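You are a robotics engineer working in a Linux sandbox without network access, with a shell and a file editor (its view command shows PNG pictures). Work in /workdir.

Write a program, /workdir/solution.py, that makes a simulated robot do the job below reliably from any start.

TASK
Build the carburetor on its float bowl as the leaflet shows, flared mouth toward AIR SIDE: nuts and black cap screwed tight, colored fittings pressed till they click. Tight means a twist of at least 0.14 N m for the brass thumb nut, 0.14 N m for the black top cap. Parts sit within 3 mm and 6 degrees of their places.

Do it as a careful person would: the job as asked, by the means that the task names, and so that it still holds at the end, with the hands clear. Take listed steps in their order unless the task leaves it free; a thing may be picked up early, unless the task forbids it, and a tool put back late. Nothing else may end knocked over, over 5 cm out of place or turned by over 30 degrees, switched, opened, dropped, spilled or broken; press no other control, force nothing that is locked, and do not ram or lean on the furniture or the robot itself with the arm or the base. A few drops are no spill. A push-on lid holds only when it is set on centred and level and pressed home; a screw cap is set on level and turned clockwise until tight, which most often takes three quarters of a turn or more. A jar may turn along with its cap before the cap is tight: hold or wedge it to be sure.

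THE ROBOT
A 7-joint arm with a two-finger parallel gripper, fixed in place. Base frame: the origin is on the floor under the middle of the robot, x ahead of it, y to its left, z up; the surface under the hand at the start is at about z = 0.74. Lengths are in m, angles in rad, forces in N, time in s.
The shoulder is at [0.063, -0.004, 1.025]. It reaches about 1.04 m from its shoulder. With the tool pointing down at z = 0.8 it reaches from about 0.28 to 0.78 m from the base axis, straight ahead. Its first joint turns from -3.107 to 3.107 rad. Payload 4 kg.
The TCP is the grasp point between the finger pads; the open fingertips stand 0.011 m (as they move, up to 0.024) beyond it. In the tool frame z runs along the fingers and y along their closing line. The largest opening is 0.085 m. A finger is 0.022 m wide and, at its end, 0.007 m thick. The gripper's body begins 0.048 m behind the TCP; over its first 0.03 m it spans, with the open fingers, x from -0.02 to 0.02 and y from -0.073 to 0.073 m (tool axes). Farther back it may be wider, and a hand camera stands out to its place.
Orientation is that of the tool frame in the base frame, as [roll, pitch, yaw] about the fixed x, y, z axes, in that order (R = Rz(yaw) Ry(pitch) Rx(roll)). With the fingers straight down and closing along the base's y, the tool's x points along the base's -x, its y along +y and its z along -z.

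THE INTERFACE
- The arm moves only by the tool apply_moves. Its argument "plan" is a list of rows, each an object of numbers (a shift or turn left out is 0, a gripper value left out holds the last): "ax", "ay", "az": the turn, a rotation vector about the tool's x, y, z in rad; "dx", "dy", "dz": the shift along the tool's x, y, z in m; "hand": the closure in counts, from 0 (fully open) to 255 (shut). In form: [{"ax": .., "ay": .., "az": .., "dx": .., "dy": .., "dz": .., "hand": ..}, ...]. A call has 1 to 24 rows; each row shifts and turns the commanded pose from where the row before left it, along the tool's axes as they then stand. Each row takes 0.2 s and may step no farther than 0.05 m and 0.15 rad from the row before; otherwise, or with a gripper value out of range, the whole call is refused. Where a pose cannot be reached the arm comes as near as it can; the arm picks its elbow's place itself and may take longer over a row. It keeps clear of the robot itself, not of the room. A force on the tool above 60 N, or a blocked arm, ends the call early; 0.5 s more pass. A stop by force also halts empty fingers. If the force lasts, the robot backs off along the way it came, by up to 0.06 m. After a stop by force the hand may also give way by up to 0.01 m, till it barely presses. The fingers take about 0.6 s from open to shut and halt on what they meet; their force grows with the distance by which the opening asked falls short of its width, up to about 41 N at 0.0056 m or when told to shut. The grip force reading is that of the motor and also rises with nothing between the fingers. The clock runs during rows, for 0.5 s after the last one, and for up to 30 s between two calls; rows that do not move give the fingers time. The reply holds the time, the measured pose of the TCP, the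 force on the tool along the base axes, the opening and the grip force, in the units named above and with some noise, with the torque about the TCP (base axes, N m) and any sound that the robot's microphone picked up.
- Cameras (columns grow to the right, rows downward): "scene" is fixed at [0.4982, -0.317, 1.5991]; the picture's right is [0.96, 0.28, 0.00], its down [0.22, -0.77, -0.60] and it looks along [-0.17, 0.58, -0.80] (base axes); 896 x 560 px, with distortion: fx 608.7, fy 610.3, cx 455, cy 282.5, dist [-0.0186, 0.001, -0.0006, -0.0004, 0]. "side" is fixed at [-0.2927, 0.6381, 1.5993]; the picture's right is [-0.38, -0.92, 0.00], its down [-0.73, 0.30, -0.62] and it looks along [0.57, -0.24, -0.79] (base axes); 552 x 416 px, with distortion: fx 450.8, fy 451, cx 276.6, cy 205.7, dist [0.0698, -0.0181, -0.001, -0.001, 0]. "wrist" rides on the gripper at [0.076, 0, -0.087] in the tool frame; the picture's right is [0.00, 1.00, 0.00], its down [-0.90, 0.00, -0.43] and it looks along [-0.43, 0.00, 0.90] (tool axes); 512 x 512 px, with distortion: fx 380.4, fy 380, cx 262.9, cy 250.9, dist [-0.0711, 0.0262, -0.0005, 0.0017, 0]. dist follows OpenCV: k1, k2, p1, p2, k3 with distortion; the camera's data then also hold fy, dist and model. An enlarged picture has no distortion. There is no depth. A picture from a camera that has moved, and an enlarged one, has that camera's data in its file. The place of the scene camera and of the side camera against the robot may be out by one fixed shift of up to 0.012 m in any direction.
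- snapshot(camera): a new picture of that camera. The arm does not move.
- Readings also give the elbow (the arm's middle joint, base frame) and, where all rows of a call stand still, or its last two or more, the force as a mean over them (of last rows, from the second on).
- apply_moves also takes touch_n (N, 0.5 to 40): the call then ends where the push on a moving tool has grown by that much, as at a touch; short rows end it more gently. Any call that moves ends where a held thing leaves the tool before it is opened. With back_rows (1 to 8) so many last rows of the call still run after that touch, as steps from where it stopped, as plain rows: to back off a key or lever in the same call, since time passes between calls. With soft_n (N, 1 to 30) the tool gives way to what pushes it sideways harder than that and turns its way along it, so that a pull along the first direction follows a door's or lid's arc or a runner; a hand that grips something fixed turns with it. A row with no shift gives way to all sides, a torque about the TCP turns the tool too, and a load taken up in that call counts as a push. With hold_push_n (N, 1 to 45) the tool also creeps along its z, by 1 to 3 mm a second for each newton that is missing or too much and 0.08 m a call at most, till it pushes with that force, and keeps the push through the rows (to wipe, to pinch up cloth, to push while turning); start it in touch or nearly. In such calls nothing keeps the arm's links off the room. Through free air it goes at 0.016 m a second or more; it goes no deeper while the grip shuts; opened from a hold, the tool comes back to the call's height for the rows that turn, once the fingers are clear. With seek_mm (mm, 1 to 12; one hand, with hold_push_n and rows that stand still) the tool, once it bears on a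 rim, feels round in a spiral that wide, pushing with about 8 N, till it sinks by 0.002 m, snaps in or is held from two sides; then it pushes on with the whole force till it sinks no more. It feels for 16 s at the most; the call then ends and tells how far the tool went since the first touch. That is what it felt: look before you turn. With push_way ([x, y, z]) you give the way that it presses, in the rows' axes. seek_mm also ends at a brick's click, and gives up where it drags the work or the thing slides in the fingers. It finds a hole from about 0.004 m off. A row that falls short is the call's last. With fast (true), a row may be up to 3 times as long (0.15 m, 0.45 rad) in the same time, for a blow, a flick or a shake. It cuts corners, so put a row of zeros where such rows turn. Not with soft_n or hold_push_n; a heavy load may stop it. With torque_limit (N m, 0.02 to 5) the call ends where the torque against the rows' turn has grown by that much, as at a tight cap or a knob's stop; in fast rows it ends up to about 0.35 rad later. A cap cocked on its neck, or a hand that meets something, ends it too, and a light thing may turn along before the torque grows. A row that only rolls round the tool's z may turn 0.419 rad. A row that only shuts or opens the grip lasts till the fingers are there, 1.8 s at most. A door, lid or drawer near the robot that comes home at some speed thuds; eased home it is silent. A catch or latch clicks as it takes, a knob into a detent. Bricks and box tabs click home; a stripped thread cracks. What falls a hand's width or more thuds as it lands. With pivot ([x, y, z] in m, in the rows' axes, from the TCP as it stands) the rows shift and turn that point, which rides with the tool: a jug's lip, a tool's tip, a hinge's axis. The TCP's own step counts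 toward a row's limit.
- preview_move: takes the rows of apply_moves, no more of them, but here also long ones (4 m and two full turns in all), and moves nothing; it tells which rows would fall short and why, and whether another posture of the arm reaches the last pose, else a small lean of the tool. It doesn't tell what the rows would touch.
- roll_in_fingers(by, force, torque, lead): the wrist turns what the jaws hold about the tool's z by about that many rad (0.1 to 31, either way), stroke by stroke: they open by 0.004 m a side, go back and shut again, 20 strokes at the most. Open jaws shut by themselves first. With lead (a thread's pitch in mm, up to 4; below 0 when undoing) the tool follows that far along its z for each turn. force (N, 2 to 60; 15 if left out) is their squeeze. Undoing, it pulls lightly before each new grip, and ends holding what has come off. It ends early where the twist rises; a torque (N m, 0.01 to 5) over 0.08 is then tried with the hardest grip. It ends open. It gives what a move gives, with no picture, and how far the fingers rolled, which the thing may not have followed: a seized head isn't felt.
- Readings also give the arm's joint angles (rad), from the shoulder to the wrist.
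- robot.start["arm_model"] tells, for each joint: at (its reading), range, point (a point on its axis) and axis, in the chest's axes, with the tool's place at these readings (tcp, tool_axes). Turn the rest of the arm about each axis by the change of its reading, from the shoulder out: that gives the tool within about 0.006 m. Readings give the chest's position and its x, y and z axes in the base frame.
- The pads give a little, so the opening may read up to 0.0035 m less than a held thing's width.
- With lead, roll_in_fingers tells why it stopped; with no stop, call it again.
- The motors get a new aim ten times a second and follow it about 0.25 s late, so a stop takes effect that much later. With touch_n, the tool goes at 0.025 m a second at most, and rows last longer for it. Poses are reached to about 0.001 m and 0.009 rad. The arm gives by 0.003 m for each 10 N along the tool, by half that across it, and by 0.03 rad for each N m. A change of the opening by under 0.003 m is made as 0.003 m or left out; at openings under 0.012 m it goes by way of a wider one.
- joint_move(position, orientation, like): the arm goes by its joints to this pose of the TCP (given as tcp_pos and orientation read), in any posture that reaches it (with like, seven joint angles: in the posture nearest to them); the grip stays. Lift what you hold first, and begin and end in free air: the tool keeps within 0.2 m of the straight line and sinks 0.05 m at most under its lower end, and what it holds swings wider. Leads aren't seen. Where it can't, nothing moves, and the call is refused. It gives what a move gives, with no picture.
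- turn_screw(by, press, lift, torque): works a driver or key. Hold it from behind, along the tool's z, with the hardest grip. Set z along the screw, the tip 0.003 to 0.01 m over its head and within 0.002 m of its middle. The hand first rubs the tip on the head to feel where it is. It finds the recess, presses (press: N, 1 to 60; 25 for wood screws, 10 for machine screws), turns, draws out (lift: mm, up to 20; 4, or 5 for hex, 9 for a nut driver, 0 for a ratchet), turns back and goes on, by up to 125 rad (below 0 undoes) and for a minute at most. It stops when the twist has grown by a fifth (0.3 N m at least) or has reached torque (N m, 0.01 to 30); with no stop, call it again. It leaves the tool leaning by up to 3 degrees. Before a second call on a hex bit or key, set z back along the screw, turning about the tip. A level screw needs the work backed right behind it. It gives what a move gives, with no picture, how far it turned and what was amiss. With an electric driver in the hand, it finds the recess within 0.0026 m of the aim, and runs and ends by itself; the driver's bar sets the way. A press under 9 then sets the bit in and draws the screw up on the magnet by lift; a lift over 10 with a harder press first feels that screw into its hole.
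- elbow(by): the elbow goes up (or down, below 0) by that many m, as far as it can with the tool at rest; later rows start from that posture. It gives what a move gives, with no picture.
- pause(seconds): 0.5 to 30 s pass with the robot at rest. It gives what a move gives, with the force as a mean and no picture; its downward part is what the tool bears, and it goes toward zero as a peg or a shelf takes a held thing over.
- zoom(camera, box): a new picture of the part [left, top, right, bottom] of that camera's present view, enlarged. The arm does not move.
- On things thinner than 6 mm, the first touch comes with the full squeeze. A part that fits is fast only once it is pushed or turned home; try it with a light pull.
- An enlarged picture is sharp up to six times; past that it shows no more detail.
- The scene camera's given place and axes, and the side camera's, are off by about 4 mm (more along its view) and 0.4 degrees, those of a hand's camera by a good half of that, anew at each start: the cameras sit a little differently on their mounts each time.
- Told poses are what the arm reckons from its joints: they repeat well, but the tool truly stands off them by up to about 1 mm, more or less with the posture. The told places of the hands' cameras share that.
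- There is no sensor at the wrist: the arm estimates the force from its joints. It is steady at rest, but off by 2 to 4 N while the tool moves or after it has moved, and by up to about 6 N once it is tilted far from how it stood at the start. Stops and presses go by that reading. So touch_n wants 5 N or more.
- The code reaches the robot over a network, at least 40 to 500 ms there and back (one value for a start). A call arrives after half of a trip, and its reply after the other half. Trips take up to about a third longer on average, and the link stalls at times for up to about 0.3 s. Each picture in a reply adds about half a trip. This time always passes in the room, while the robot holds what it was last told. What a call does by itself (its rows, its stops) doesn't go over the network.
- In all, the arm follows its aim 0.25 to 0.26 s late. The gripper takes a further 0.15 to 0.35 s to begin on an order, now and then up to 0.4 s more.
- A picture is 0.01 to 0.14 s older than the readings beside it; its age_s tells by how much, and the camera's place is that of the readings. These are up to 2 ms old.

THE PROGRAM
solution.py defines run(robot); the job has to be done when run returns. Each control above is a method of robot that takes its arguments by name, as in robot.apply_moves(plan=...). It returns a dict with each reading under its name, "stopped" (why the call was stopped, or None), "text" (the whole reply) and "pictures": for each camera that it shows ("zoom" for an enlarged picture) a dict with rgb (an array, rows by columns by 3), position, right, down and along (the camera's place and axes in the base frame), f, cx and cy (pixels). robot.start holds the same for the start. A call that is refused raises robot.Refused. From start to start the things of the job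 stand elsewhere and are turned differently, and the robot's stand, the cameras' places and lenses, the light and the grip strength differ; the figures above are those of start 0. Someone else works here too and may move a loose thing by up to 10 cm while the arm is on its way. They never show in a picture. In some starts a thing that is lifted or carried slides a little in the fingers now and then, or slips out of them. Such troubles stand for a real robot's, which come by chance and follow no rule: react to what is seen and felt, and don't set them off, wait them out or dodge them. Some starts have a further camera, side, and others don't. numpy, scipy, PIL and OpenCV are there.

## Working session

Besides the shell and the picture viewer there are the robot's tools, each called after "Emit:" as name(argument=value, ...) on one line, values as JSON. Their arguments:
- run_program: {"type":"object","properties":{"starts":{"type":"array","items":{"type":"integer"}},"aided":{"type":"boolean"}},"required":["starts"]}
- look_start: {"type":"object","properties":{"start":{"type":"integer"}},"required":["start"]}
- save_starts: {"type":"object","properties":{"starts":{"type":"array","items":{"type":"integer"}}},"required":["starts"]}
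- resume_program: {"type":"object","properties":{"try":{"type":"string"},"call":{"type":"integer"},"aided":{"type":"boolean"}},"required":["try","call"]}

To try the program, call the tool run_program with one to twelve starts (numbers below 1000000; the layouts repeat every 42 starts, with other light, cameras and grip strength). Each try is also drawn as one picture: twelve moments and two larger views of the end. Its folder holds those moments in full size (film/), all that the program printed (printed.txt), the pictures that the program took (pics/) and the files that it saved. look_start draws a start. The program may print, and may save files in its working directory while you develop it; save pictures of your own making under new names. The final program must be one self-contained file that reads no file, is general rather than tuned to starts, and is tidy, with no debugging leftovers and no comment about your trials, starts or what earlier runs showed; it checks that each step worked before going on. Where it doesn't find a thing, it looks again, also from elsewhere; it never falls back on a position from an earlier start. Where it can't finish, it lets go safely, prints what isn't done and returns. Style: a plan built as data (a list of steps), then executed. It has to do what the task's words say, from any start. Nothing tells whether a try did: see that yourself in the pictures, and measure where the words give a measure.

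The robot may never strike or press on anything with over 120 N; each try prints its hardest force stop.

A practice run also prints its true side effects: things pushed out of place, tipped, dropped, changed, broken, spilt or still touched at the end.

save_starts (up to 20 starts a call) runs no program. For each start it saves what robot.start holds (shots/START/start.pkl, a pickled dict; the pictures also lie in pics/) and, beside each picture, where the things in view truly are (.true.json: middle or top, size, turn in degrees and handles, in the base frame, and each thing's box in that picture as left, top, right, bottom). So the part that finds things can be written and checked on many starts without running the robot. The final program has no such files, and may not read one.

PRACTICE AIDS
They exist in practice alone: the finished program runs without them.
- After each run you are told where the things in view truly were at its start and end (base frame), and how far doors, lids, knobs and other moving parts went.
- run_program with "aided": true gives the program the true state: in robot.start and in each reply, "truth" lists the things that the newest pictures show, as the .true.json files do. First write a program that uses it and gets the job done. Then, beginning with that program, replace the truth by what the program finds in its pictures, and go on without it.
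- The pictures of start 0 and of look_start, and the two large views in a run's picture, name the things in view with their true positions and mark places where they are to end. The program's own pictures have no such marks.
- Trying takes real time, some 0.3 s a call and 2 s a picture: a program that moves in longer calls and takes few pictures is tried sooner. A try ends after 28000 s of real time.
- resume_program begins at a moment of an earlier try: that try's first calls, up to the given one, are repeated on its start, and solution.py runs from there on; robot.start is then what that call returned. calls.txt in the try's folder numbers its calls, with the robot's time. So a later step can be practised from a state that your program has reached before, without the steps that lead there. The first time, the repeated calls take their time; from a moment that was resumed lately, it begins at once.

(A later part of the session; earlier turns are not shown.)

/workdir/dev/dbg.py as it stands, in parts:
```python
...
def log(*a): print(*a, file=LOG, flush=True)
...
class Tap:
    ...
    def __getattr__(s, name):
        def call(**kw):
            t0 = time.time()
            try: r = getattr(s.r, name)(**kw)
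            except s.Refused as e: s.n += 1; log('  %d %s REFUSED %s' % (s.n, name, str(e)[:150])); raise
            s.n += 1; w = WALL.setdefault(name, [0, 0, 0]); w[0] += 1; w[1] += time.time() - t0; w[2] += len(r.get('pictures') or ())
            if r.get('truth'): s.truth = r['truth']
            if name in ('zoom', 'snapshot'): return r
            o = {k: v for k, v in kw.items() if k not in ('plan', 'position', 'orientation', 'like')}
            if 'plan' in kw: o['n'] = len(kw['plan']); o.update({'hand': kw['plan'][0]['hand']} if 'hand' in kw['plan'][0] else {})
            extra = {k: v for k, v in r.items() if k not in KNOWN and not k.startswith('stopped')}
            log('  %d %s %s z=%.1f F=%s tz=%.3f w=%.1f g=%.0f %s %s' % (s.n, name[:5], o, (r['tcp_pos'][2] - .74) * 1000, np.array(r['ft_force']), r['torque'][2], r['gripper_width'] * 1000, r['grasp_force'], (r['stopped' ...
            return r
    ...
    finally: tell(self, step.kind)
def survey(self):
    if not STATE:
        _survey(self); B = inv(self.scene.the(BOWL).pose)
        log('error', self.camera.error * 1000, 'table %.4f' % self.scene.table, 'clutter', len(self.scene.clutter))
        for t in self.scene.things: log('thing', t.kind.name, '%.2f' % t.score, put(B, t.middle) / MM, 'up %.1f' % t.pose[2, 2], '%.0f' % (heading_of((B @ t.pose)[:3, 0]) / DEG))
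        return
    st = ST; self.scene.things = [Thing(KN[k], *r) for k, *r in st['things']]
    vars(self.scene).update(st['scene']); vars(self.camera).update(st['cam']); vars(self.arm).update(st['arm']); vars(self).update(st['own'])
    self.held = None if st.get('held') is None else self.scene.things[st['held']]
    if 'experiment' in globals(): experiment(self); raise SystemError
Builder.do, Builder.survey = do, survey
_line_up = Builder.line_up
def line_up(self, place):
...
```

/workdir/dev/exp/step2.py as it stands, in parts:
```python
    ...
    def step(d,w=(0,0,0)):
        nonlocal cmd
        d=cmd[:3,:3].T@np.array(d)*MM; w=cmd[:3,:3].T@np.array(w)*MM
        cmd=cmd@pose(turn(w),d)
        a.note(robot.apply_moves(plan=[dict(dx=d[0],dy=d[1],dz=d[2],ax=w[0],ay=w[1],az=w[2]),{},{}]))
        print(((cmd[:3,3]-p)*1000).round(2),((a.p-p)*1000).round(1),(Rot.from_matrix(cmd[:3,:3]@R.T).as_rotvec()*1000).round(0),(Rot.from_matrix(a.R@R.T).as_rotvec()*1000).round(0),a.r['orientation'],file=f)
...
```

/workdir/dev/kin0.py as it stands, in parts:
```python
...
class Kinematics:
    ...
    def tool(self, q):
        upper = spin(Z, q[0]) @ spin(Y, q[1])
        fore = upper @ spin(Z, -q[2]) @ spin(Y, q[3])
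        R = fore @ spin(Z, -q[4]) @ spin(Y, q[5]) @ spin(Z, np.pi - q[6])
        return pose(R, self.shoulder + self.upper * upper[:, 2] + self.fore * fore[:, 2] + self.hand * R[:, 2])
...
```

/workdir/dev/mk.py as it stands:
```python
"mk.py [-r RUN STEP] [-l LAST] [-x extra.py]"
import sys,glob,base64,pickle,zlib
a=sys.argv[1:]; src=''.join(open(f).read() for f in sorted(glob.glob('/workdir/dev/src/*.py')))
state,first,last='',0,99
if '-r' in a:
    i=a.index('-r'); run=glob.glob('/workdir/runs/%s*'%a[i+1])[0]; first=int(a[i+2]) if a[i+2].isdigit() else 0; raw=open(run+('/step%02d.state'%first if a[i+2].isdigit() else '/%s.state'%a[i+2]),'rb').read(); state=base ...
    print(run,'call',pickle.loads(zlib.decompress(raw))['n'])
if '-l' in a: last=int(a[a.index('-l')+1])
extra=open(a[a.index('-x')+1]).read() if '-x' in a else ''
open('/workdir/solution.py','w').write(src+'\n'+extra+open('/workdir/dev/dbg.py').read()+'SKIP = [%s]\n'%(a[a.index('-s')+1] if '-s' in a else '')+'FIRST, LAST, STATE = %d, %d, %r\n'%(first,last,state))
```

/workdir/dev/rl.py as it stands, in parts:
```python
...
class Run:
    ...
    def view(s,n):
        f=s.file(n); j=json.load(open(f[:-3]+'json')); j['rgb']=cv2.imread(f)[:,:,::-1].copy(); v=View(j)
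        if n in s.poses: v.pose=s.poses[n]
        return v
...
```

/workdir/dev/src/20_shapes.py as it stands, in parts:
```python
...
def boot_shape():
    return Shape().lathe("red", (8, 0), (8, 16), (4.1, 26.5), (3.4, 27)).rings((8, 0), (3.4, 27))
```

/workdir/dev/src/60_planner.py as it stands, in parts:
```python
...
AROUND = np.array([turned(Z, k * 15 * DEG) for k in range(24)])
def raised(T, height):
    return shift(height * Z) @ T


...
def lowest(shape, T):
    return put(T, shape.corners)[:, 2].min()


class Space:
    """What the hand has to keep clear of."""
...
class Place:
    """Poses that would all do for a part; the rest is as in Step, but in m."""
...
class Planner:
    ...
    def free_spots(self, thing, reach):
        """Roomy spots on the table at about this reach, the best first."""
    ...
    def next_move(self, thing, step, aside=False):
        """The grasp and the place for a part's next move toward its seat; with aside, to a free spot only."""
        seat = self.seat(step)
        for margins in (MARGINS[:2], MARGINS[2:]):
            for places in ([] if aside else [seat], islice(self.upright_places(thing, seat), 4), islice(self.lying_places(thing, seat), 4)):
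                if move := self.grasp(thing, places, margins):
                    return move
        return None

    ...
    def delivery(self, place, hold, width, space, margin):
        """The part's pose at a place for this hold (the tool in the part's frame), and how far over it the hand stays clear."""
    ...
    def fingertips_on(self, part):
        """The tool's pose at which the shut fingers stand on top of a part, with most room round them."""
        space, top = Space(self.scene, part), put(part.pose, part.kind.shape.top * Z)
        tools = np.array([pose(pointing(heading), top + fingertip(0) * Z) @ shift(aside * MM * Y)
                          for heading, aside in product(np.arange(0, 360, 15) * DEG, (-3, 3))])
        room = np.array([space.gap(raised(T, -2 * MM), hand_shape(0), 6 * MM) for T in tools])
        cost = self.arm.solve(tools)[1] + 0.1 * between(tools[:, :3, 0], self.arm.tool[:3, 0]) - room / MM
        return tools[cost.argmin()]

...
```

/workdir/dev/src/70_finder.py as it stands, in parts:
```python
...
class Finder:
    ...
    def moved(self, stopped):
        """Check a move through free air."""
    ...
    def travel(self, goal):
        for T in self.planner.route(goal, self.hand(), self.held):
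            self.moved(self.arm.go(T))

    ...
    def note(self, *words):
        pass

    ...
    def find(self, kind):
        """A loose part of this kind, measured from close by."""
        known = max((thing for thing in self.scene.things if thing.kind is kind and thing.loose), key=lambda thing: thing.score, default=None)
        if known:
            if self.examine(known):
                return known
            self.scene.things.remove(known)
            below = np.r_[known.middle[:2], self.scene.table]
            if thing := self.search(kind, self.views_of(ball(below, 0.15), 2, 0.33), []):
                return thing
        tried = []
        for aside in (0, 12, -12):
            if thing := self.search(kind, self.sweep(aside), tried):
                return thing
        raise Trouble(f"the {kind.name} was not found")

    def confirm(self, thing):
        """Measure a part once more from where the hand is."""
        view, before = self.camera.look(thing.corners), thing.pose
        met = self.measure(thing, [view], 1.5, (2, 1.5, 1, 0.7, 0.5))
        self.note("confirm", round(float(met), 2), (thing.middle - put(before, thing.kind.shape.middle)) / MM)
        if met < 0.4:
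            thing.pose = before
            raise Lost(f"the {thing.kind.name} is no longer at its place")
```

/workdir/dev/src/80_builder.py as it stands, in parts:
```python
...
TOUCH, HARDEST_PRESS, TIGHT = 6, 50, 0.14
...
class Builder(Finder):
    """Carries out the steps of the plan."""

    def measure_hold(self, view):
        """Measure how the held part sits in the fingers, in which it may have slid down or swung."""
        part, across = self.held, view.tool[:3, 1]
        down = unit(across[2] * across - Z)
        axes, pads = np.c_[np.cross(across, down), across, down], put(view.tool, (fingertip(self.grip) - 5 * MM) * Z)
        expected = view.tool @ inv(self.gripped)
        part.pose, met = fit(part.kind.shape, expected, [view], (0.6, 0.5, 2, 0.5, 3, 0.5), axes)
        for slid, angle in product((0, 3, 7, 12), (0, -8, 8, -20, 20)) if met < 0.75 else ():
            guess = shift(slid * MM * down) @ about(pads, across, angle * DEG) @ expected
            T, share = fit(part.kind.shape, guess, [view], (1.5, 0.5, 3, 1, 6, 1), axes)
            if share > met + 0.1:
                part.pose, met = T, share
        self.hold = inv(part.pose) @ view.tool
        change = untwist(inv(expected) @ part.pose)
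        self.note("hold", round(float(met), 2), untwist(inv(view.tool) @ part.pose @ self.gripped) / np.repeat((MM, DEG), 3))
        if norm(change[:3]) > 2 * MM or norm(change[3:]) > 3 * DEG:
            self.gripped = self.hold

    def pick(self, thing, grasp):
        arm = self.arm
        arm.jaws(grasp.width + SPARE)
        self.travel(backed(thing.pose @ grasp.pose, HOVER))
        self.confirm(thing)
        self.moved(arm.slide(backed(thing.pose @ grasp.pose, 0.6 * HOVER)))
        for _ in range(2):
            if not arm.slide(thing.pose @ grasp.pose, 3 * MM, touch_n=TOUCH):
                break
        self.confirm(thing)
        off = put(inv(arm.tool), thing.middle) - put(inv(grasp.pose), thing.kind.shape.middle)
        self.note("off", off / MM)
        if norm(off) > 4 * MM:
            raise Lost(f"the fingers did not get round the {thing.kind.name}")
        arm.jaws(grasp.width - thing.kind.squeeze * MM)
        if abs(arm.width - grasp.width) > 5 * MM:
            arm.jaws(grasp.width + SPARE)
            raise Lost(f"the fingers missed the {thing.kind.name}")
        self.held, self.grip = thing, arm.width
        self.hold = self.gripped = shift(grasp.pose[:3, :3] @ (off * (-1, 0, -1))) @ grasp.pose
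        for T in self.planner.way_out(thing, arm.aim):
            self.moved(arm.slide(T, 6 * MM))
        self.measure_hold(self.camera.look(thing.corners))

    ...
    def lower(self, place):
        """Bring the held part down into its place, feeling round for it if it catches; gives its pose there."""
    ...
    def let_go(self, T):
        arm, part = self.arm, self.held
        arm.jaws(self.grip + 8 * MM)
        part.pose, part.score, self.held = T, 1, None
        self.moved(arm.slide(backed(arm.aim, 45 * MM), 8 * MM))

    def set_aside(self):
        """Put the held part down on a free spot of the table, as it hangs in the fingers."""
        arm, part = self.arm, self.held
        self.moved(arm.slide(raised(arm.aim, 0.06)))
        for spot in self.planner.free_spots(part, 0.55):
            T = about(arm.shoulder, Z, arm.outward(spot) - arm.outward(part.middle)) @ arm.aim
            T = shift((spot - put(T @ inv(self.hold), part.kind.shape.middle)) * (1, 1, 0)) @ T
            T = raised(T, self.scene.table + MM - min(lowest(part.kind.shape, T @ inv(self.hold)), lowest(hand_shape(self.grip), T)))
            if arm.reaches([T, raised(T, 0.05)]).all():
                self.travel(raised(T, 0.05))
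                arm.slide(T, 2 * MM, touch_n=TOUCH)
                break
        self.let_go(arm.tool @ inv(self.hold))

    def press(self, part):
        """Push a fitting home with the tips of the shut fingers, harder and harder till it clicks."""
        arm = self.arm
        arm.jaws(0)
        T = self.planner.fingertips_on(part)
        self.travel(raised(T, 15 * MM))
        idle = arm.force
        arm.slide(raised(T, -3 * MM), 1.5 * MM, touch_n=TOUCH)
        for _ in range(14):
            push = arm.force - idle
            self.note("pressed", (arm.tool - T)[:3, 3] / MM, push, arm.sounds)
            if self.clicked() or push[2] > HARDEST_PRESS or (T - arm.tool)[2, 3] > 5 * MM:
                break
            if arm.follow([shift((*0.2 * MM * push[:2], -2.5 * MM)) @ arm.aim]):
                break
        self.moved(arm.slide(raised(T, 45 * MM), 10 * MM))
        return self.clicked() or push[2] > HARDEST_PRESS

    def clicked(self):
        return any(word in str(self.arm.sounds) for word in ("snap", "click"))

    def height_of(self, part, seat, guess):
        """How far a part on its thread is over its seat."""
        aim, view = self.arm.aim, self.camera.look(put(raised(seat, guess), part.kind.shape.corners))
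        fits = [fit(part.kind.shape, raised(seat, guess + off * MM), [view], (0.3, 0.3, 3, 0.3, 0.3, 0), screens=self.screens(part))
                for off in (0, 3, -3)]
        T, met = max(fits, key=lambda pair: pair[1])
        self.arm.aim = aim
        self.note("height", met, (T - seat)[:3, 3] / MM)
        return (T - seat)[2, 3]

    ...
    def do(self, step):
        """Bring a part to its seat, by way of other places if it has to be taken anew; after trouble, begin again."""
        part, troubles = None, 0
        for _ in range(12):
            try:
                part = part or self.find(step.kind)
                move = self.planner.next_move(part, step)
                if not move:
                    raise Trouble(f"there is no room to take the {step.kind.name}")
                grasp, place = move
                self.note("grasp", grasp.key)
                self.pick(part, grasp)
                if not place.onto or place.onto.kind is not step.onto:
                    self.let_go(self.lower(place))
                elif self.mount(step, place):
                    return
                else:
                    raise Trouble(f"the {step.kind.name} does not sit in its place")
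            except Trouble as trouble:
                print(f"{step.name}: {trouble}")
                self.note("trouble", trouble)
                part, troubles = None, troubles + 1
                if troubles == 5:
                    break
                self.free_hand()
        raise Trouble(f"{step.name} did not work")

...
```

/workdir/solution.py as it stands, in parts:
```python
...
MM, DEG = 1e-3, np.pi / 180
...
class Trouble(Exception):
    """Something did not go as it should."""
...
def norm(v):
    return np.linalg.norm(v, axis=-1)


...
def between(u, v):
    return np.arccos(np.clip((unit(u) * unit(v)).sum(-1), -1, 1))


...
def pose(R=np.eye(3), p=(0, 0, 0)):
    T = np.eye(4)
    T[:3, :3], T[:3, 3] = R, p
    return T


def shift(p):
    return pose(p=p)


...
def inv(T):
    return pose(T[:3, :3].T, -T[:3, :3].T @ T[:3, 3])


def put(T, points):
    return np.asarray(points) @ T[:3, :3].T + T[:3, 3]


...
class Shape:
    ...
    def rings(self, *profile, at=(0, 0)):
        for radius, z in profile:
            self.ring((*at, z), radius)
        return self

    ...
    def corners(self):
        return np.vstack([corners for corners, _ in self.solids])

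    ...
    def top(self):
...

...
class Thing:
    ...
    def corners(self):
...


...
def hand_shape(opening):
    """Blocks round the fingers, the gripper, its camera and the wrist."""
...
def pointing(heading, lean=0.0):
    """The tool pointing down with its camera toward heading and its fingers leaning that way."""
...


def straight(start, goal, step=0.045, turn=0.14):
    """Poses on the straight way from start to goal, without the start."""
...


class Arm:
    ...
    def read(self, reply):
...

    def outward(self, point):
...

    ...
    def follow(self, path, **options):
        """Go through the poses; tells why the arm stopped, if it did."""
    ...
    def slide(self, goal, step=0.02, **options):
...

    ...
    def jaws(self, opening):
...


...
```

View /workdir/dev/a.png

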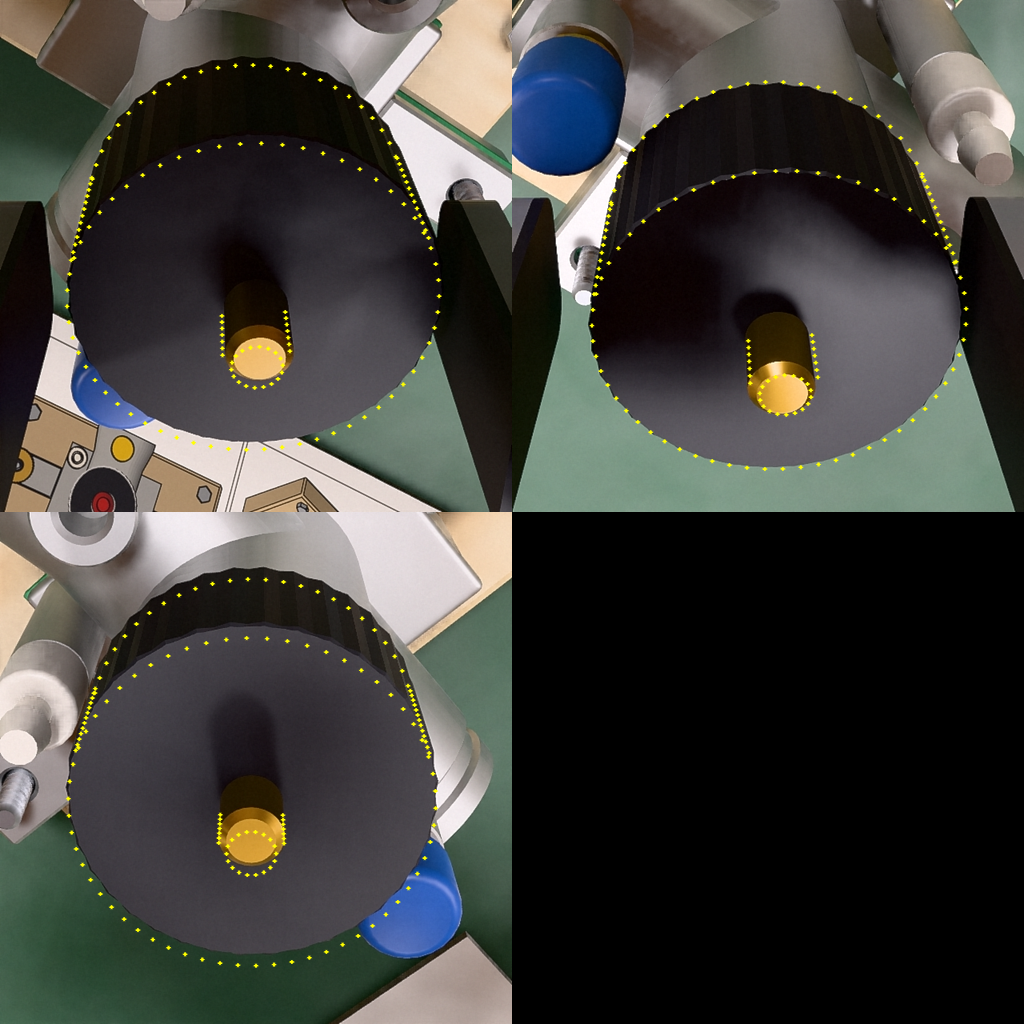

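```bash
cd /workdir && python3 - <<'EOF'
p='dev/src/80_builder.py'; s=open(p).read()
def rep(a,b,cnt=1):
    global s
    assert s.count(a)>=1,a
    s=s.replace(a,b)
rep("(0.6, 0.5, 2, 0.5, 3, 0.5), axes)","(0.6, 0.5, 2, 0.5, 1.2, 0.5), axes)")
rep("""        for slid, angle in product((0, 3, 7, 12), (0, -8, 8, -20, 20)) if met < 0.75 else ():
""","""        needed = max(met + 0.15, 0.8 * self.plainness)
        for slid, angle in product((0, 3, 7, 12), (0, -8, 8, -20, 20)) if met < 0.8 * self.plainness else ():
""")
rep("""            if share > met + 0.1:
                part.pose, met = T, share
""","""            if share - 0.004 * abs(angle) > needed:
                part.pose, met, needed = T, share, share
""")
rep("""        self.confirm(thing)
        off =""","""        self.plainness = self.confirm(thing)
        off =""")
rep('''    """Carries out the steps of the plan."""
''','''    """Carries out the steps of the plan."""

    def __init__(self, robot):
        super().__init__(robot)
        self.gripped, self.plainness = None, 1.0
''')
a=s.index("    def set_aside(self)"); b=s.index("    def clicked(self)")
s=s[:a]+'''    def set_aside(self):
        """Put the held part down on a free spot of the table, at rest if it can be, else as it hangs in the fingers."""
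        arm, part, shape = self.arm, self.held, self.held.kind.shape
        self.moved(arm.slide(raised(arm.aim, 0.07)))
        spots, space = self.planner.free_spots(part, 0.55), Space(self.scene, part)
        places = [Place(shift(spot) @ AROUND @ rest, drop=MM) for rest, spot in product(part.kind.rests, spots)]
        for spot in spots:
            T = pose(pointing(arm.outward(spot))) @ inv(self.hold)
            low = min(lowest(shape, T), lowest(hand_shape(self.grip + 7 * MM), T @ self.hold) - MM)
            places.append(Place((shift(spot - np.r_[put(T, shape.middle)[:2], low]) @ T)[None], drop=MM))
        for place in places:
            if self.planner.delivery(place, self.hold, self.grip, space, MM):
                return self.let_go(self.lower(place))

    def press(self, part):
        """Push a fitting home with the tips of the shut fingers, harder and harder till it clicks."""
        arm = self.arm
        arm.jaws(0)
        T = self.planner.fingertips_on(part)
        self.travel(raised(T, 15 * MM))
        idle = arm.force[2]
        arm.slide(raised(T, -3 * MM), 1.5 * MM, touch_n=TOUCH)
        for _ in range(16):
            push, off = arm.force[2] - idle, (arm.tool - T)[:3, 3]
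            self.note("pressed", off / MM, arm.force, arm.sounds)
            if self.clicked() or push > HARDEST_PRESS or norm(off[:2]) > 3 * MM or off[2] < -4 * MM:
                break
            if arm.follow([shift((*-off[:2], -3.5 * MM)) @ arm.aim]):
                break
        self.moved(arm.follow(straight(arm.aim, T, 8 * MM) + straight(T, raised(T, 45 * MM), 15 * MM)))
        return self.clicked() or push > HARDEST_PRESS

'''+s[b:]
rep("(0.3, 0.3, 3, 0.3, 0.3, 0), screens","(0.7, 0.7, 3, 0.3, 0.3, 0), screens")
rep("""                part = part or self.find(step.kind)
""","""                part = part or self.find(step.kind)
                if not part:
                    break
""")
rep('''        raise Trouble(f"{step.name} did not work")''','''        raise Trouble(f"the {step.kind.name} could not be {'mounted' if troubles == 5 or part else 'found'}")''')
open(p,'w').write(s)
p='dev/src/70_finder.py'; s=open(p).read()
rep('''        raise Trouble(f"the {kind.name} was not found")''','''        return None''')
rep('''measured from close by."""''','''measured from close by; or None."""''')
rep('''no longer at its place")
''','''no longer at its place")
        return met
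''')
rep('''from where the hand is."""''','''from where the hand is; gives the share of its edges that were met."""''')
open(p,'w').write(s)
p='dev/src/60_planner.py'; s=open(p).read()
rep("(-3, 3))])","(0, -3, 3))])")
rep("hand_shape(0), 6 * MM) for T in tools])","hand_shape(0), 4 * MM) for T in tools])")
rep("self.arm.tool[:3, 0]) - room / MM","self.arm.tool[:3, 0]) + (0.4 * norm(tools[:, :2, 3] - top[:2]) - room) / MM")
open(p,'w').write(s)
p='dev/src/20_shapes.py'; s=open(p).read()
rep("rings((8, 0), (3.4, 27))","rings((8, 0), (4.1, 26.5))")
open(p,'w').write(s)
p='dev/dbg.py'; s=open(p).read()
rep("except s.Refused as e: s.n += 1; log('  %d %s REFUSED %s' % (s.n, name, str(e)[:150]))","except s.Refused as e: log('  - %s REFUSED %s' % (name, str(e)[:150]), np.array(kw.get('like', [])), BB.arm.joints)")
rep("_line_up = Builder.line_up","""_mh = Builder.measure_hold
def measure_hold(self, view):
    _mh(self, view); p = self.held
    c = [t for t in view.truth if t['name'].split()[-1] == p.kind.name.split()[-1] and norm(np.array(t['centre']) - p.middle) < .04]
    if c:
        m = (p.corners.min(0) + p.corners.max(0)) / 2; e = (m - c[0]['centre']) / MM
        log('#   err', e, 'tilt %.0f/%.0f' % (between(p.pose[:3, 2], Z) / DEG, c[0]['tilt']), '!!' if norm(e) > 2.5 else '')
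Builder.measure_hold = measure_hold
_line_up = Builder.line_up""")
rep("def survey(self):\n","def survey(self):\n    global BB; BB = self\n")
open(p,'w').write(s)
EOF
python3 dev/mk.py && python3 -c "import ast;ast.parse(open('solution.py').read())"
```

```text
(no output)
```

Emit:
run_program(starts=[1,2,3,4], aided=true)

```text
start 1: the program ran to its end; ended at 611 s after 441 calls; force stops 0; side effects: none; picture: runs/024_start1/film.png
truly, at the start (base frame, m): black float middle [0.403, 0.534, 0.752], turned 122.0 degrees; black float middle [0.379, 0.111, 0.752], turned -113.0 degrees; green bowl gasket middle [0.144, 0.462, 0.755], turned -43.0 degrees; carburetor body middle [0.285, 0.379, 0.779], turned 57.0 degrees; throttle slide middle [0.495, 0.029, 0.769], turned 47.0 degrees; brass jet needle middle [0.623, 0.227, 0.778], turned -45.0 degrees; slide spring middle [0.415, 0.354, 0.752], turned -129.0 degrees; brass thumb nut middle [0.258, 0.241, 0.751], turned -161.0 degrees; brass thumb nut middle [0.352, 0.484, 0.751], turned -21.0 degrees; black top cap middle [0.395, 0.246, 0.758], turned -68.0 degrees; red cable boot middle [0.468, 0.114, 0.748], turned -150.0 degrees; blue choke plunger middle [0.633, 0.34, 0.748], turned 76.0 degrees; yellow vent cap middle [0.707, 0.142, 0.773], turned -45.0 degrees; white fuel inlet middle [0.75, 0.099, 0.779], turned -45.0 degrees
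truly, at the end (base frame, m): black float middle [0.495, 0.355, 0.776], turned 144.0 degrees; black float middle [0.621, 0.001, 0.752], turned -90.0 degrees; green bowl gasket middle [0.144, 0.462, 0.755], turned -43.0 degrees; carburetor body middle [0.285, 0.379, 0.779], turned 57.0 degrees; throttle slide middle [0.495, 0.029, 0.769], turned 47.0 degrees; brass jet needle middle [0.623, 0.227, 0.778], turned -45.0 degrees; slide spring middle [0.415, 0.354, 0.752], turned -129.0 degrees; brass thumb nut middle [0.258, 0.241, 0.751], turned -161.0 degrees; brass thumb nut middle [0.352, 0.484, 0.751], turned -21.0 degrees; black top cap middle [0.395, 0.246, 0.758], turned -68.0 degrees; red cable boot middle [0.468, 0.114, 0.748], turned -150.0 degrees; blue choke plunger middle [0.633, 0.34, 0.748], turned 76.0 degrees; yellow vent cap middle [0.707, 0.142, 0.773], turned -45.0 degrees; white fuel inlet middle [0.75, 0.099, 0.779], turned -45.0 degrees
first float on its pin: the float does not sit in its place
first float on its pin: there is no room to take the float
first float on its pin: the float does not go into its place
first float on its pin: the float does not go into its place
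first float on its pin: the float does not go into its place
Stopped: the float could not be mounted. Not done: first float on its pin; second float on its pin; gasket over the studs; body over the studs; first thumb nut; second thumb nut; white inlet in the side boss; blue choke in the rear boss; yellow vent in the front boss; slide in the tower; needle in the slide; spring in the slide; black cap on the tower; red boot on the cap.

start 2: the program ran to its end; ended at 519 s after 254 calls; force stops 0; side effects: none; picture: runs/024_start2/film.png
truly, at the start (base frame, m): black float middle [0.255, 0.58, 0.752], turned -64.0 degrees; black float middle [-0.049, 0.537, 0.752], turned 90.0 degrees; green bowl gasket middle [0.034, 0.576, 0.755], turned -40.0 degrees; carburetor body middle [0.343, 0.276, 0.779], turned -169.0 degrees; throttle slide middle [0.637, 0.314, 0.769], turned -27.0 degrees; brass jet needle middle [0.517, 0.333, 0.778], turned -45.0 degrees; slide spring middle [0.765, 0.163, 0.752], turned -107.0 degrees; brass thumb nut middle [0.316, 0.434, 0.751], turned 79.0 degrees; brass thumb nut middle [0.329, 0.566, 0.751], turned -121.0 degrees; black top cap middle [0.499, 0.127, 0.758], turned -31.0 degrees; red cable boot middle [0.479, 0.576, 0.748], turned -150.0 degrees; blue choke plunger middle [0.484, 0.247, 0.748], turned -11.0 degrees; yellow vent cap middle [0.601, 0.247, 0.773], turned -45.0 degrees; white fuel inlet middle [0.643, 0.205, 0.779], turned -45.0 degrees
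truly, at the end (base frame, m): black float middle [0.388, 0.46, 0.776], turned -40.0 degrees; black float middle [0.411, 0.437, 0.776], turned -41.0 degrees; green bowl gasket middle [0.2, 0.54, 0.741], turned -104.0 degrees; carburetor body middle [0.343, 0.276, 0.779], turned -169.0 degrees; throttle slide middle [0.637, 0.314, 0.769], turned -27.0 degrees; brass jet needle middle [0.517, 0.333, 0.778], turned -45.0 degrees; slide spring middle [0.765, 0.163, 0.752], turned -107.0 degrees; brass thumb nut middle [0.316, 0.434, 0.751], turned 79.0 degrees; brass thumb nut middle [0.329, 0.566, 0.751], turned -121.0 degrees; black top cap middle [0.499, 0.127, 0.758], turned -31.0 degrees; red cable boot middle [0.479, 0.576, 0.748], turned -150.0 degrees; blue choke plunger middle [0.484, 0.247, 0.748], turned -11.0 degrees; yellow vent cap middle [0.601, 0.247, 0.773], turned -45.0 degrees; white fuel inlet middle [0.643, 0.205, 0.779], turned -45.0 degrees
Done: first float on its pin
Done: second float on its pin
gasket over the studs: the gasket does not go into its place
gasket over the studs: there is no room to take the gasket
gasket over the studs: there is no room to take the gasket
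gasket over the studs: there is no room to take the gasket
gasket over the studs: there is no room to take the gasket
Stopped: the gasket could not be mounted. Not done: gasket over the studs; body over the studs; first thumb nut; second thumb nut; white inlet in the side boss; blue choke in the rear boss; yellow vent in the front boss; slide in the tower; needle in the slide; spring in the slide; black cap on the tower; red boot on the cap.

start 3: the program ran to its end; ended at 494 s after 253 calls; force stops 0; side effects: none; picture: runs/024_start3/film.png
truly, at the start (base frame, m): black float middle [0.511, 0.31, 0.752], turned 14.0 degrees; black float middle [0.283, 0.446, 0.752], turned -1.0 degrees; green bowl gasket middle [0.141, 0.608, 0.755], turned -45.0 degrees; carburetor body middle [0.413, 0.589, 0.779], turned 90.0 degrees; throttle slide middle [0.505, 0.162, 0.769], turned 14.0 degrees; brass jet needle middle [0.623, 0.368, 0.778], turned -45.0 degrees; slide spring middle [0.535, 0.228, 0.752], turned 21.0 degrees; brass thumb nut middle [0.353, 0.47, 0.751], turned -141.0 degrees; brass thumb nut middle [0.261, 0.69, 0.751], turned 52.0 degrees; black top cap middle [0.412, 0.316, 0.758], turned -10.0 degrees; red cable boot middle [0.466, 0.276, 0.748], turned -69.0 degrees; blue choke plunger middle [0.815, 0.203, 0.748], turned -155.0 degrees; yellow vent cap middle [0.707, 0.283, 0.773], turned -45.0 degrees; white fuel inlet middle [0.749, 0.241, 0.779], turned -45.0 degrees
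truly, at the end (base frame, m): black float middle [0.517, 0.474, 0.776], turned -51.0 degrees; black float middle [0.494, 0.496, 0.776], turned -49.0 degrees; green bowl gasket middle [0.6, 0.081, 0.741], turned -172.0 degrees; carburetor body middle [0.413, 0.589, 0.779], turned 90.0 degrees; throttle slide middle [0.505, 0.162, 0.769], turned 14.0 degrees; brass jet needle middle [0.623, 0.368, 0.778], turned -45.0 degrees; slide spring middle [0.535, 0.228, 0.752], turned 21.0 degrees; brass thumb nut middle [0.353, 0.47, 0.751], turned -141.0 degrees; brass thumb nut middle [0.261, 0.69, 0.751], turned 52.0 degrees; black top cap middle [0.412, 0.316, 0.758], turned -10.0 degrees; red cable boot middle [0.466, 0.276, 0.748], turned -69.0 degrees; blue choke plunger middle [0.815, 0.203, 0.748], turned -155.0 degrees; yellow vent cap middle [0.707, 0.283, 0.773], turned -45.0 degrees; white fuel inlet middle [0.749, 0.241, 0.779], turned -45.0 degrees
Done: first float on its pin
Done: second float on its pin
gasket over the studs: the gasket does not go into its place
gasket over the studs: there is no room to take the gasket
gasket over the studs: there is no room to take the gasket
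gasket over the studs: there is no room to take the gasket
gasket over the studs: there is no room to take the gasket
Stopped: the gasket could not be mounted. Not done: gasket over the studs; body over the studs; first thumb nut; second thumb nut; white inlet in the side boss; blue choke in the rear boss; yellow vent in the front boss; slide in the tower; needle in the slide; spring in the slide; black cap on the tower; red boot on the cap.

start 4: the program ran to its end; ended at 444 s after 229 calls; force stops 0; side effects: none; picture: runs/024_start4/film.png
truly, at the start (base frame, m): black float middle [0.41, 0.265, 0.752], turned 121.0 degrees; black float middle [0.084, 0.661, 0.752], turned 119.0 degrees; green bowl gasket middle [0.106, 0.502, 0.755], turned -45.0 degrees; carburetor body middle [0.29, 0.398, 0.779], turned 113.0 degrees; throttle slide middle [0.477, 0.24, 0.769], turned 73.0 degrees; brass jet needle middle [0.588, 0.262, 0.778], turned -45.0 degrees; slide spring middle [0.326, 0.228, 0.752], turned 92.0 degrees; brass thumb nut middle [0.287, 0.65, 0.751], turned 24.0 degrees; brass thumb nut middle [0.471, 0.494, 0.751], turned -60.0 degrees; black top cap middle [0.769, 0.182, 0.758], turned -29.0 degrees; red cable boot middle [0.585, 0.301, 0.748], turned -70.0 degrees; blue choke plunger middle [0.623, 0.066, 0.748], turned -101.0 degrees; yellow vent cap middle [0.672, 0.177, 0.773], turned -45.0 degrees; white fuel inlet middle [0.714, 0.134, 0.779], turned -45.0 degrees
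truly, at the end (base frame, m): black float middle [0.482, 0.367, 0.776], turned 126.0 degrees; black float middle [0.459, 0.389, 0.776], turned 135.0 degrees; green bowl gasket middle [0.6, -0.08, 0.741], turned 172.0 degrees; carburetor body middle [0.29, 0.398, 0.779], turned 113.0 degrees; throttle slide middle [0.477, 0.24, 0.769], turned 73.0 degrees; brass jet needle middle [0.588, 0.262, 0.778], turned -45.0 degrees; slide spring middle [0.326, 0.228, 0.752], turned 92.0 degrees; brass thumb nut middle [0.287, 0.65, 0.751], turned 24.0 degrees; brass thumb nut middle [0.471, 0.494, 0.751], turned -60.0 degrees; black top cap middle [0.769, 0.182, 0.758], turned -29.0 degrees; red cable boot middle [0.585, 0.301, 0.748], turned -70.0 degrees; blue choke plunger middle [0.623, 0.066, 0.748], turned -101.0 degrees; yellow vent cap middle [0.672, 0.177, 0.773], turned -45.0 degrees; white fuel inlet middle [0.714, 0.134, 0.779], turned -45.0 degrees
Done: first float on its pin
Done: second float on its pin
gasket over the studs: the gasket does not go into its place
gasket over the studs: there is no room to take the gasket
gasket over the studs: there is no room to take the gasket
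gasket over the studs: there is no room to take the gasket
gasket over the studs: there is no room to take the gasket
Stopped: the gasket could not be mounted. Not done: gasket over the studs; body over the studs; first thumb nut; second thumb nut; white inlet in the side boss; blue choke in the rear boss; yellow vent in the front boss; slide in the tower; needle in the slide; spring in the slide; black cap on the tower; red boot on the cap.
```

```bash
cd /workdir; for d in runs/024_*; do echo $d; grep "^==\|trouble\|!!\|^cpu\|Error" $d/log.txt | cut -c1-110; done
```

```text
runs/024_start1
== 0 first float on its pin call 37 cpu 53 wall 149
#   err [-0.9 -1.2 -3.3] tilt 1/0 !!
#   err [-0.5 -0.9 -3.1] tilt 0/1 !!
#   err [ 0.  -1.3 -3.2] tilt 0/1 !!
#   err [-0.1 -0.8 -2.9] tilt 0/0 !!
# trouble the float does not sit in its place
# trouble there is no room to take the float
#   err [-0.8 -0.5 -2.7] tilt 2/0 !!
#   err [ 0.  -0.8 -2.4] tilt 0/2 !!
#   err [ 1.9  0.  30.5] tilt 0/0 !!
#   err [ 0.5  1.5 26.1] tilt 1/0 !!
#   err [ 0.7 -0.1 26.1] tilt 2/0 !!
#   err [-0.4  0.7 26.6] tilt 1/0 !!
#   err [-0.4 -0.4 26. ] tilt 2/0 !!
#   err [-0.2 -1.2 25.8] tilt 0/0 !!
#   err [ 1.7 -0.4 26.8] tilt 0/0 !!
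#   err [-0.8  0.1 26.1] tilt 1/0 !!
#   err [-0.3  3.2 29.6] tilt 1/0 !!
#   err [-2.7  0.  26.7] tilt 3/0 !!
#   err [-2.3 -0.7 25.3] tilt 0/0 !!
#   err [-1.2 -2.3 25.1] tilt 0/0 !!
#   err [ 1.5 -2.7 26.1] tilt 0/0 !!
#   err [ 1.1 -0.8 26.8] tilt 0/0 !!
#   err [ 2.2  1.5 30.3] tilt 0/0 !!
#   err [-0.2  1.1 27.8] tilt 1/0 !!
# trouble the float does not go into its place
#   err [-0.5 -0.7 -2.9] tilt 2/0 !!
#   err [ 0.2 -1.9 -2.6] tilt 0/2 !!
#   err [-0.1 -1.  31. ] tilt 0/0 !!
#   err [-0.9  0.4 26.4] tilt 0/0 !!
#   err [-0.3 -0.9 26.7] tilt 0/0 !!
#   err [-0.3  0.2 26.1] tilt 1/0 !!
#   err [-2.1 -0.3 26.2] tilt 2/0 !!
#   err [ 0.1 -1.5 25.3] tilt 0/0 !!
#   err [ 0.9 -0.3 27.4] tilt 0/0 !!
#   err [ 0.5  0.4 27.1] tilt 2/0 !!
#   err [-1.3  2.1 27.4] tilt 1/0 !!
#   err [-2.4  0.3 26.5] tilt 1/0 !!
#   err [-2.4 -0.8 26.4] tilt 0/0 !!
#   err [-0.9 -2.2 25.5] tilt 2/0 !!
#   err [-0.  -2.9 25.1] tilt 0/0 !!
#   err [ 3.1 -0.3 28.7] tilt 0/0 !!
#   err [ 1.2 -0.  27.4] tilt 0/0 !!
#   err [ 0.7  1.  27.5] tilt 1/0 !!
# trouble the float does not go into its place
#   err [-0.6 -1.2 -2.5] tilt 0/2 !!
#   err [-0.8 -1.3 -3. ] tilt 2/2 !!
#   err [-0.6 -0.6 -2.6] tilt 0/0 !!
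#   err [-1.2 -1.3 31.3] tilt 1/0 !!
#   err [-0.2 -1.  26.4] tilt 0/0 !!
#   err [-0.4 -0.2 26.7] tilt 0/0 !!
#   err [-1.8  1.3 26.4] tilt 0/0 !!
#   err [-1.2 -0.7 26.2] tilt 0/0 !!
#   err [-0.6 -1.8 26.2] tilt 0/0 !!
#   err [ 1.2 -1.  26. ] tilt 0/0 !!
#   err [-0.1  0.7 26.5] tilt 0/0 !!
#   err [-2.2  1.9 28. ] tilt 0/0 !!
#   err [-2.8  0.9 26. ] tilt 0/0 !!
#   err [-1.7 -1.6 25.8] tilt 0/0 !!
#   err [-1.8 -2.6 26.1] tilt 2/0 !!
#   err [ 0.7 -2.5 25.1] tilt 2/0 !!
#   err [ 2.3 -1.2 26.9] tilt 0/0 !!
#   err [ 1.9  0.4 27. ] tilt 0/0 !!
#   err [ 0.   1.1 26.8] tilt 0/0 !!
# trouble the float does not go into its place
#   err [-0.8 -1.2 -2. ] tilt 0/2 !!
cpu 64 calls 440 wall 536 {'apply_moves': array([284., 259.,   0.]), 'joint_move': array([ 53., 115.,   0.]), 
runs/024_start2
== 0 first float on its pin call 37 cpu 57 wall 159
#   err [-0.7 -0.7 -2.9] tilt 1/0 !!
#   err [-0.8 -0.7 -2.4] tilt 0/1 !!
#   err [-0.4 -1.1 -2.6] tilt 0/1 !!
== 1 second float on its pin call 85 cpu 59 wall 230
#   err [ 1.7  0.6 -2.3] tilt 1/0 !!
#   err [-0.7 -0.9 -2.5] tilt 0/1 !!
== 2 gasket over the studs call 111 cpu 59 wall 263
# trouble the gasket does not go into its place
# trouble there is no room to take the gasket
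# trouble there is no room to take the gasket
# trouble there is no room to take the gasket
# trouble there is no room to take the gasket
cpu 62 calls 252 wall 479 {'apply_moves': array([137., 205.,   0.]), 'joint_move': array([ 45., 116.,   0.]), 
runs/024_start3
== 0 first float on its pin call 37 cpu 51 wall 153
#   err [ 0.8 -1.5 -3. ] tilt 1/0 !!
#   err [-0.5 -0.8 -2.7] tilt 2/2 !!
== 1 second float on its pin call 62 cpu 52 wall 198
#   err [-0.1 -1.5 -2.9] tilt 1/2 !!
#   err [ 0.2 -1.1 -3. ] tilt 0/1 !!
#   err [-0.  -1.6 -2.6] tilt 0/1 !!
#   err [-0.5 -0.6 -2.9] tilt 0/1 !!
#   err [-0.6 -1.6 -2.9] tilt 0/1 !!
== 2 gasket over the studs call 111 cpu 53 wall 253
# trouble the gasket does not go into its place
# trouble there is no room to take the gasket
# trouble there is no room to take the gasket
# trouble there is no room to take the gasket
# trouble there is no room to take the gasket
cpu 56 calls 252 wall 453 {'apply_moves': array([135., 186.,   0.]), 'joint_move': array([ 47., 117.,   0.]), 
runs/024_start4
== 0 first float on its pin call 37 cpu 47 wall 146
== 1 second float on its pin call 62 cpu 48 wall 189
== 2 gasket over the studs call 87 cpu 49 wall 220
# trouble the gasket does not go into its place
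# trouble there is no room to take the gasket
# trouble there is no room to take the gasket
# trouble there is no room to take the gasket
# trouble there is no room to take the gasket
cpu 52 calls 228 wall 411 {'apply_moves': array([116., 151.,   0.]), 'joint_move': array([ 46., 121.,   0.]), 
```

```bash
cd /workdir; ls; ls dev dev/src dev/exp; wc -l dev/src/*.py; ls runs | tail -8
```

```text
dev
pics
runs
shots
solution.py
start0
dev:
a.png
b.png
base0.py
bowlfit.pkl
c1.py
colours.pkl
d1.py
d2.py
d3.py
d4.py
d5.py
dbg.py
dims.py
exp
g1.py
g2.py
g3.py
g4.py
kin0.py
lib.py
mk.py
mont.py
o1.txt
o2.txt
ortho.py
rl.py
s1.py
sheet.py
sheet0.png
sheet1.png
sheet2.png
src
t1.py
t2.py
t3.py
t4.py
tri.py
truth.py
v1.py
vis0.py

dev/exp:
data1.py
grip1.py
model1.py
model2.py
mv1.py
nut1.py
nut2.py
nut3.py
nut4.py
nut5.py
step1.py
step2.py

dev/src:
10_geometry.py
20_shapes.py
25_kinds.py
30_arm.py
40_view.py
50_scene.py
60_planner.py
70_finder.py
80_builder.py
  256 dev/src/10_geometry.py
  123 dev/src/20_shapes.py
  111 dev/src/25_kinds.py
  132 dev/src/30_arm.py
  190 dev/src/40_view.py
  204 dev/src/50_scene.py
  290 dev/src/60_planner.py
  225 dev/src/70_finder.py
  269 dev/src/80_builder.py
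 1800 total
020_start0
021_start0
022_start0
023_start0
024_start1
024_start2
024_start3
024_start4
```

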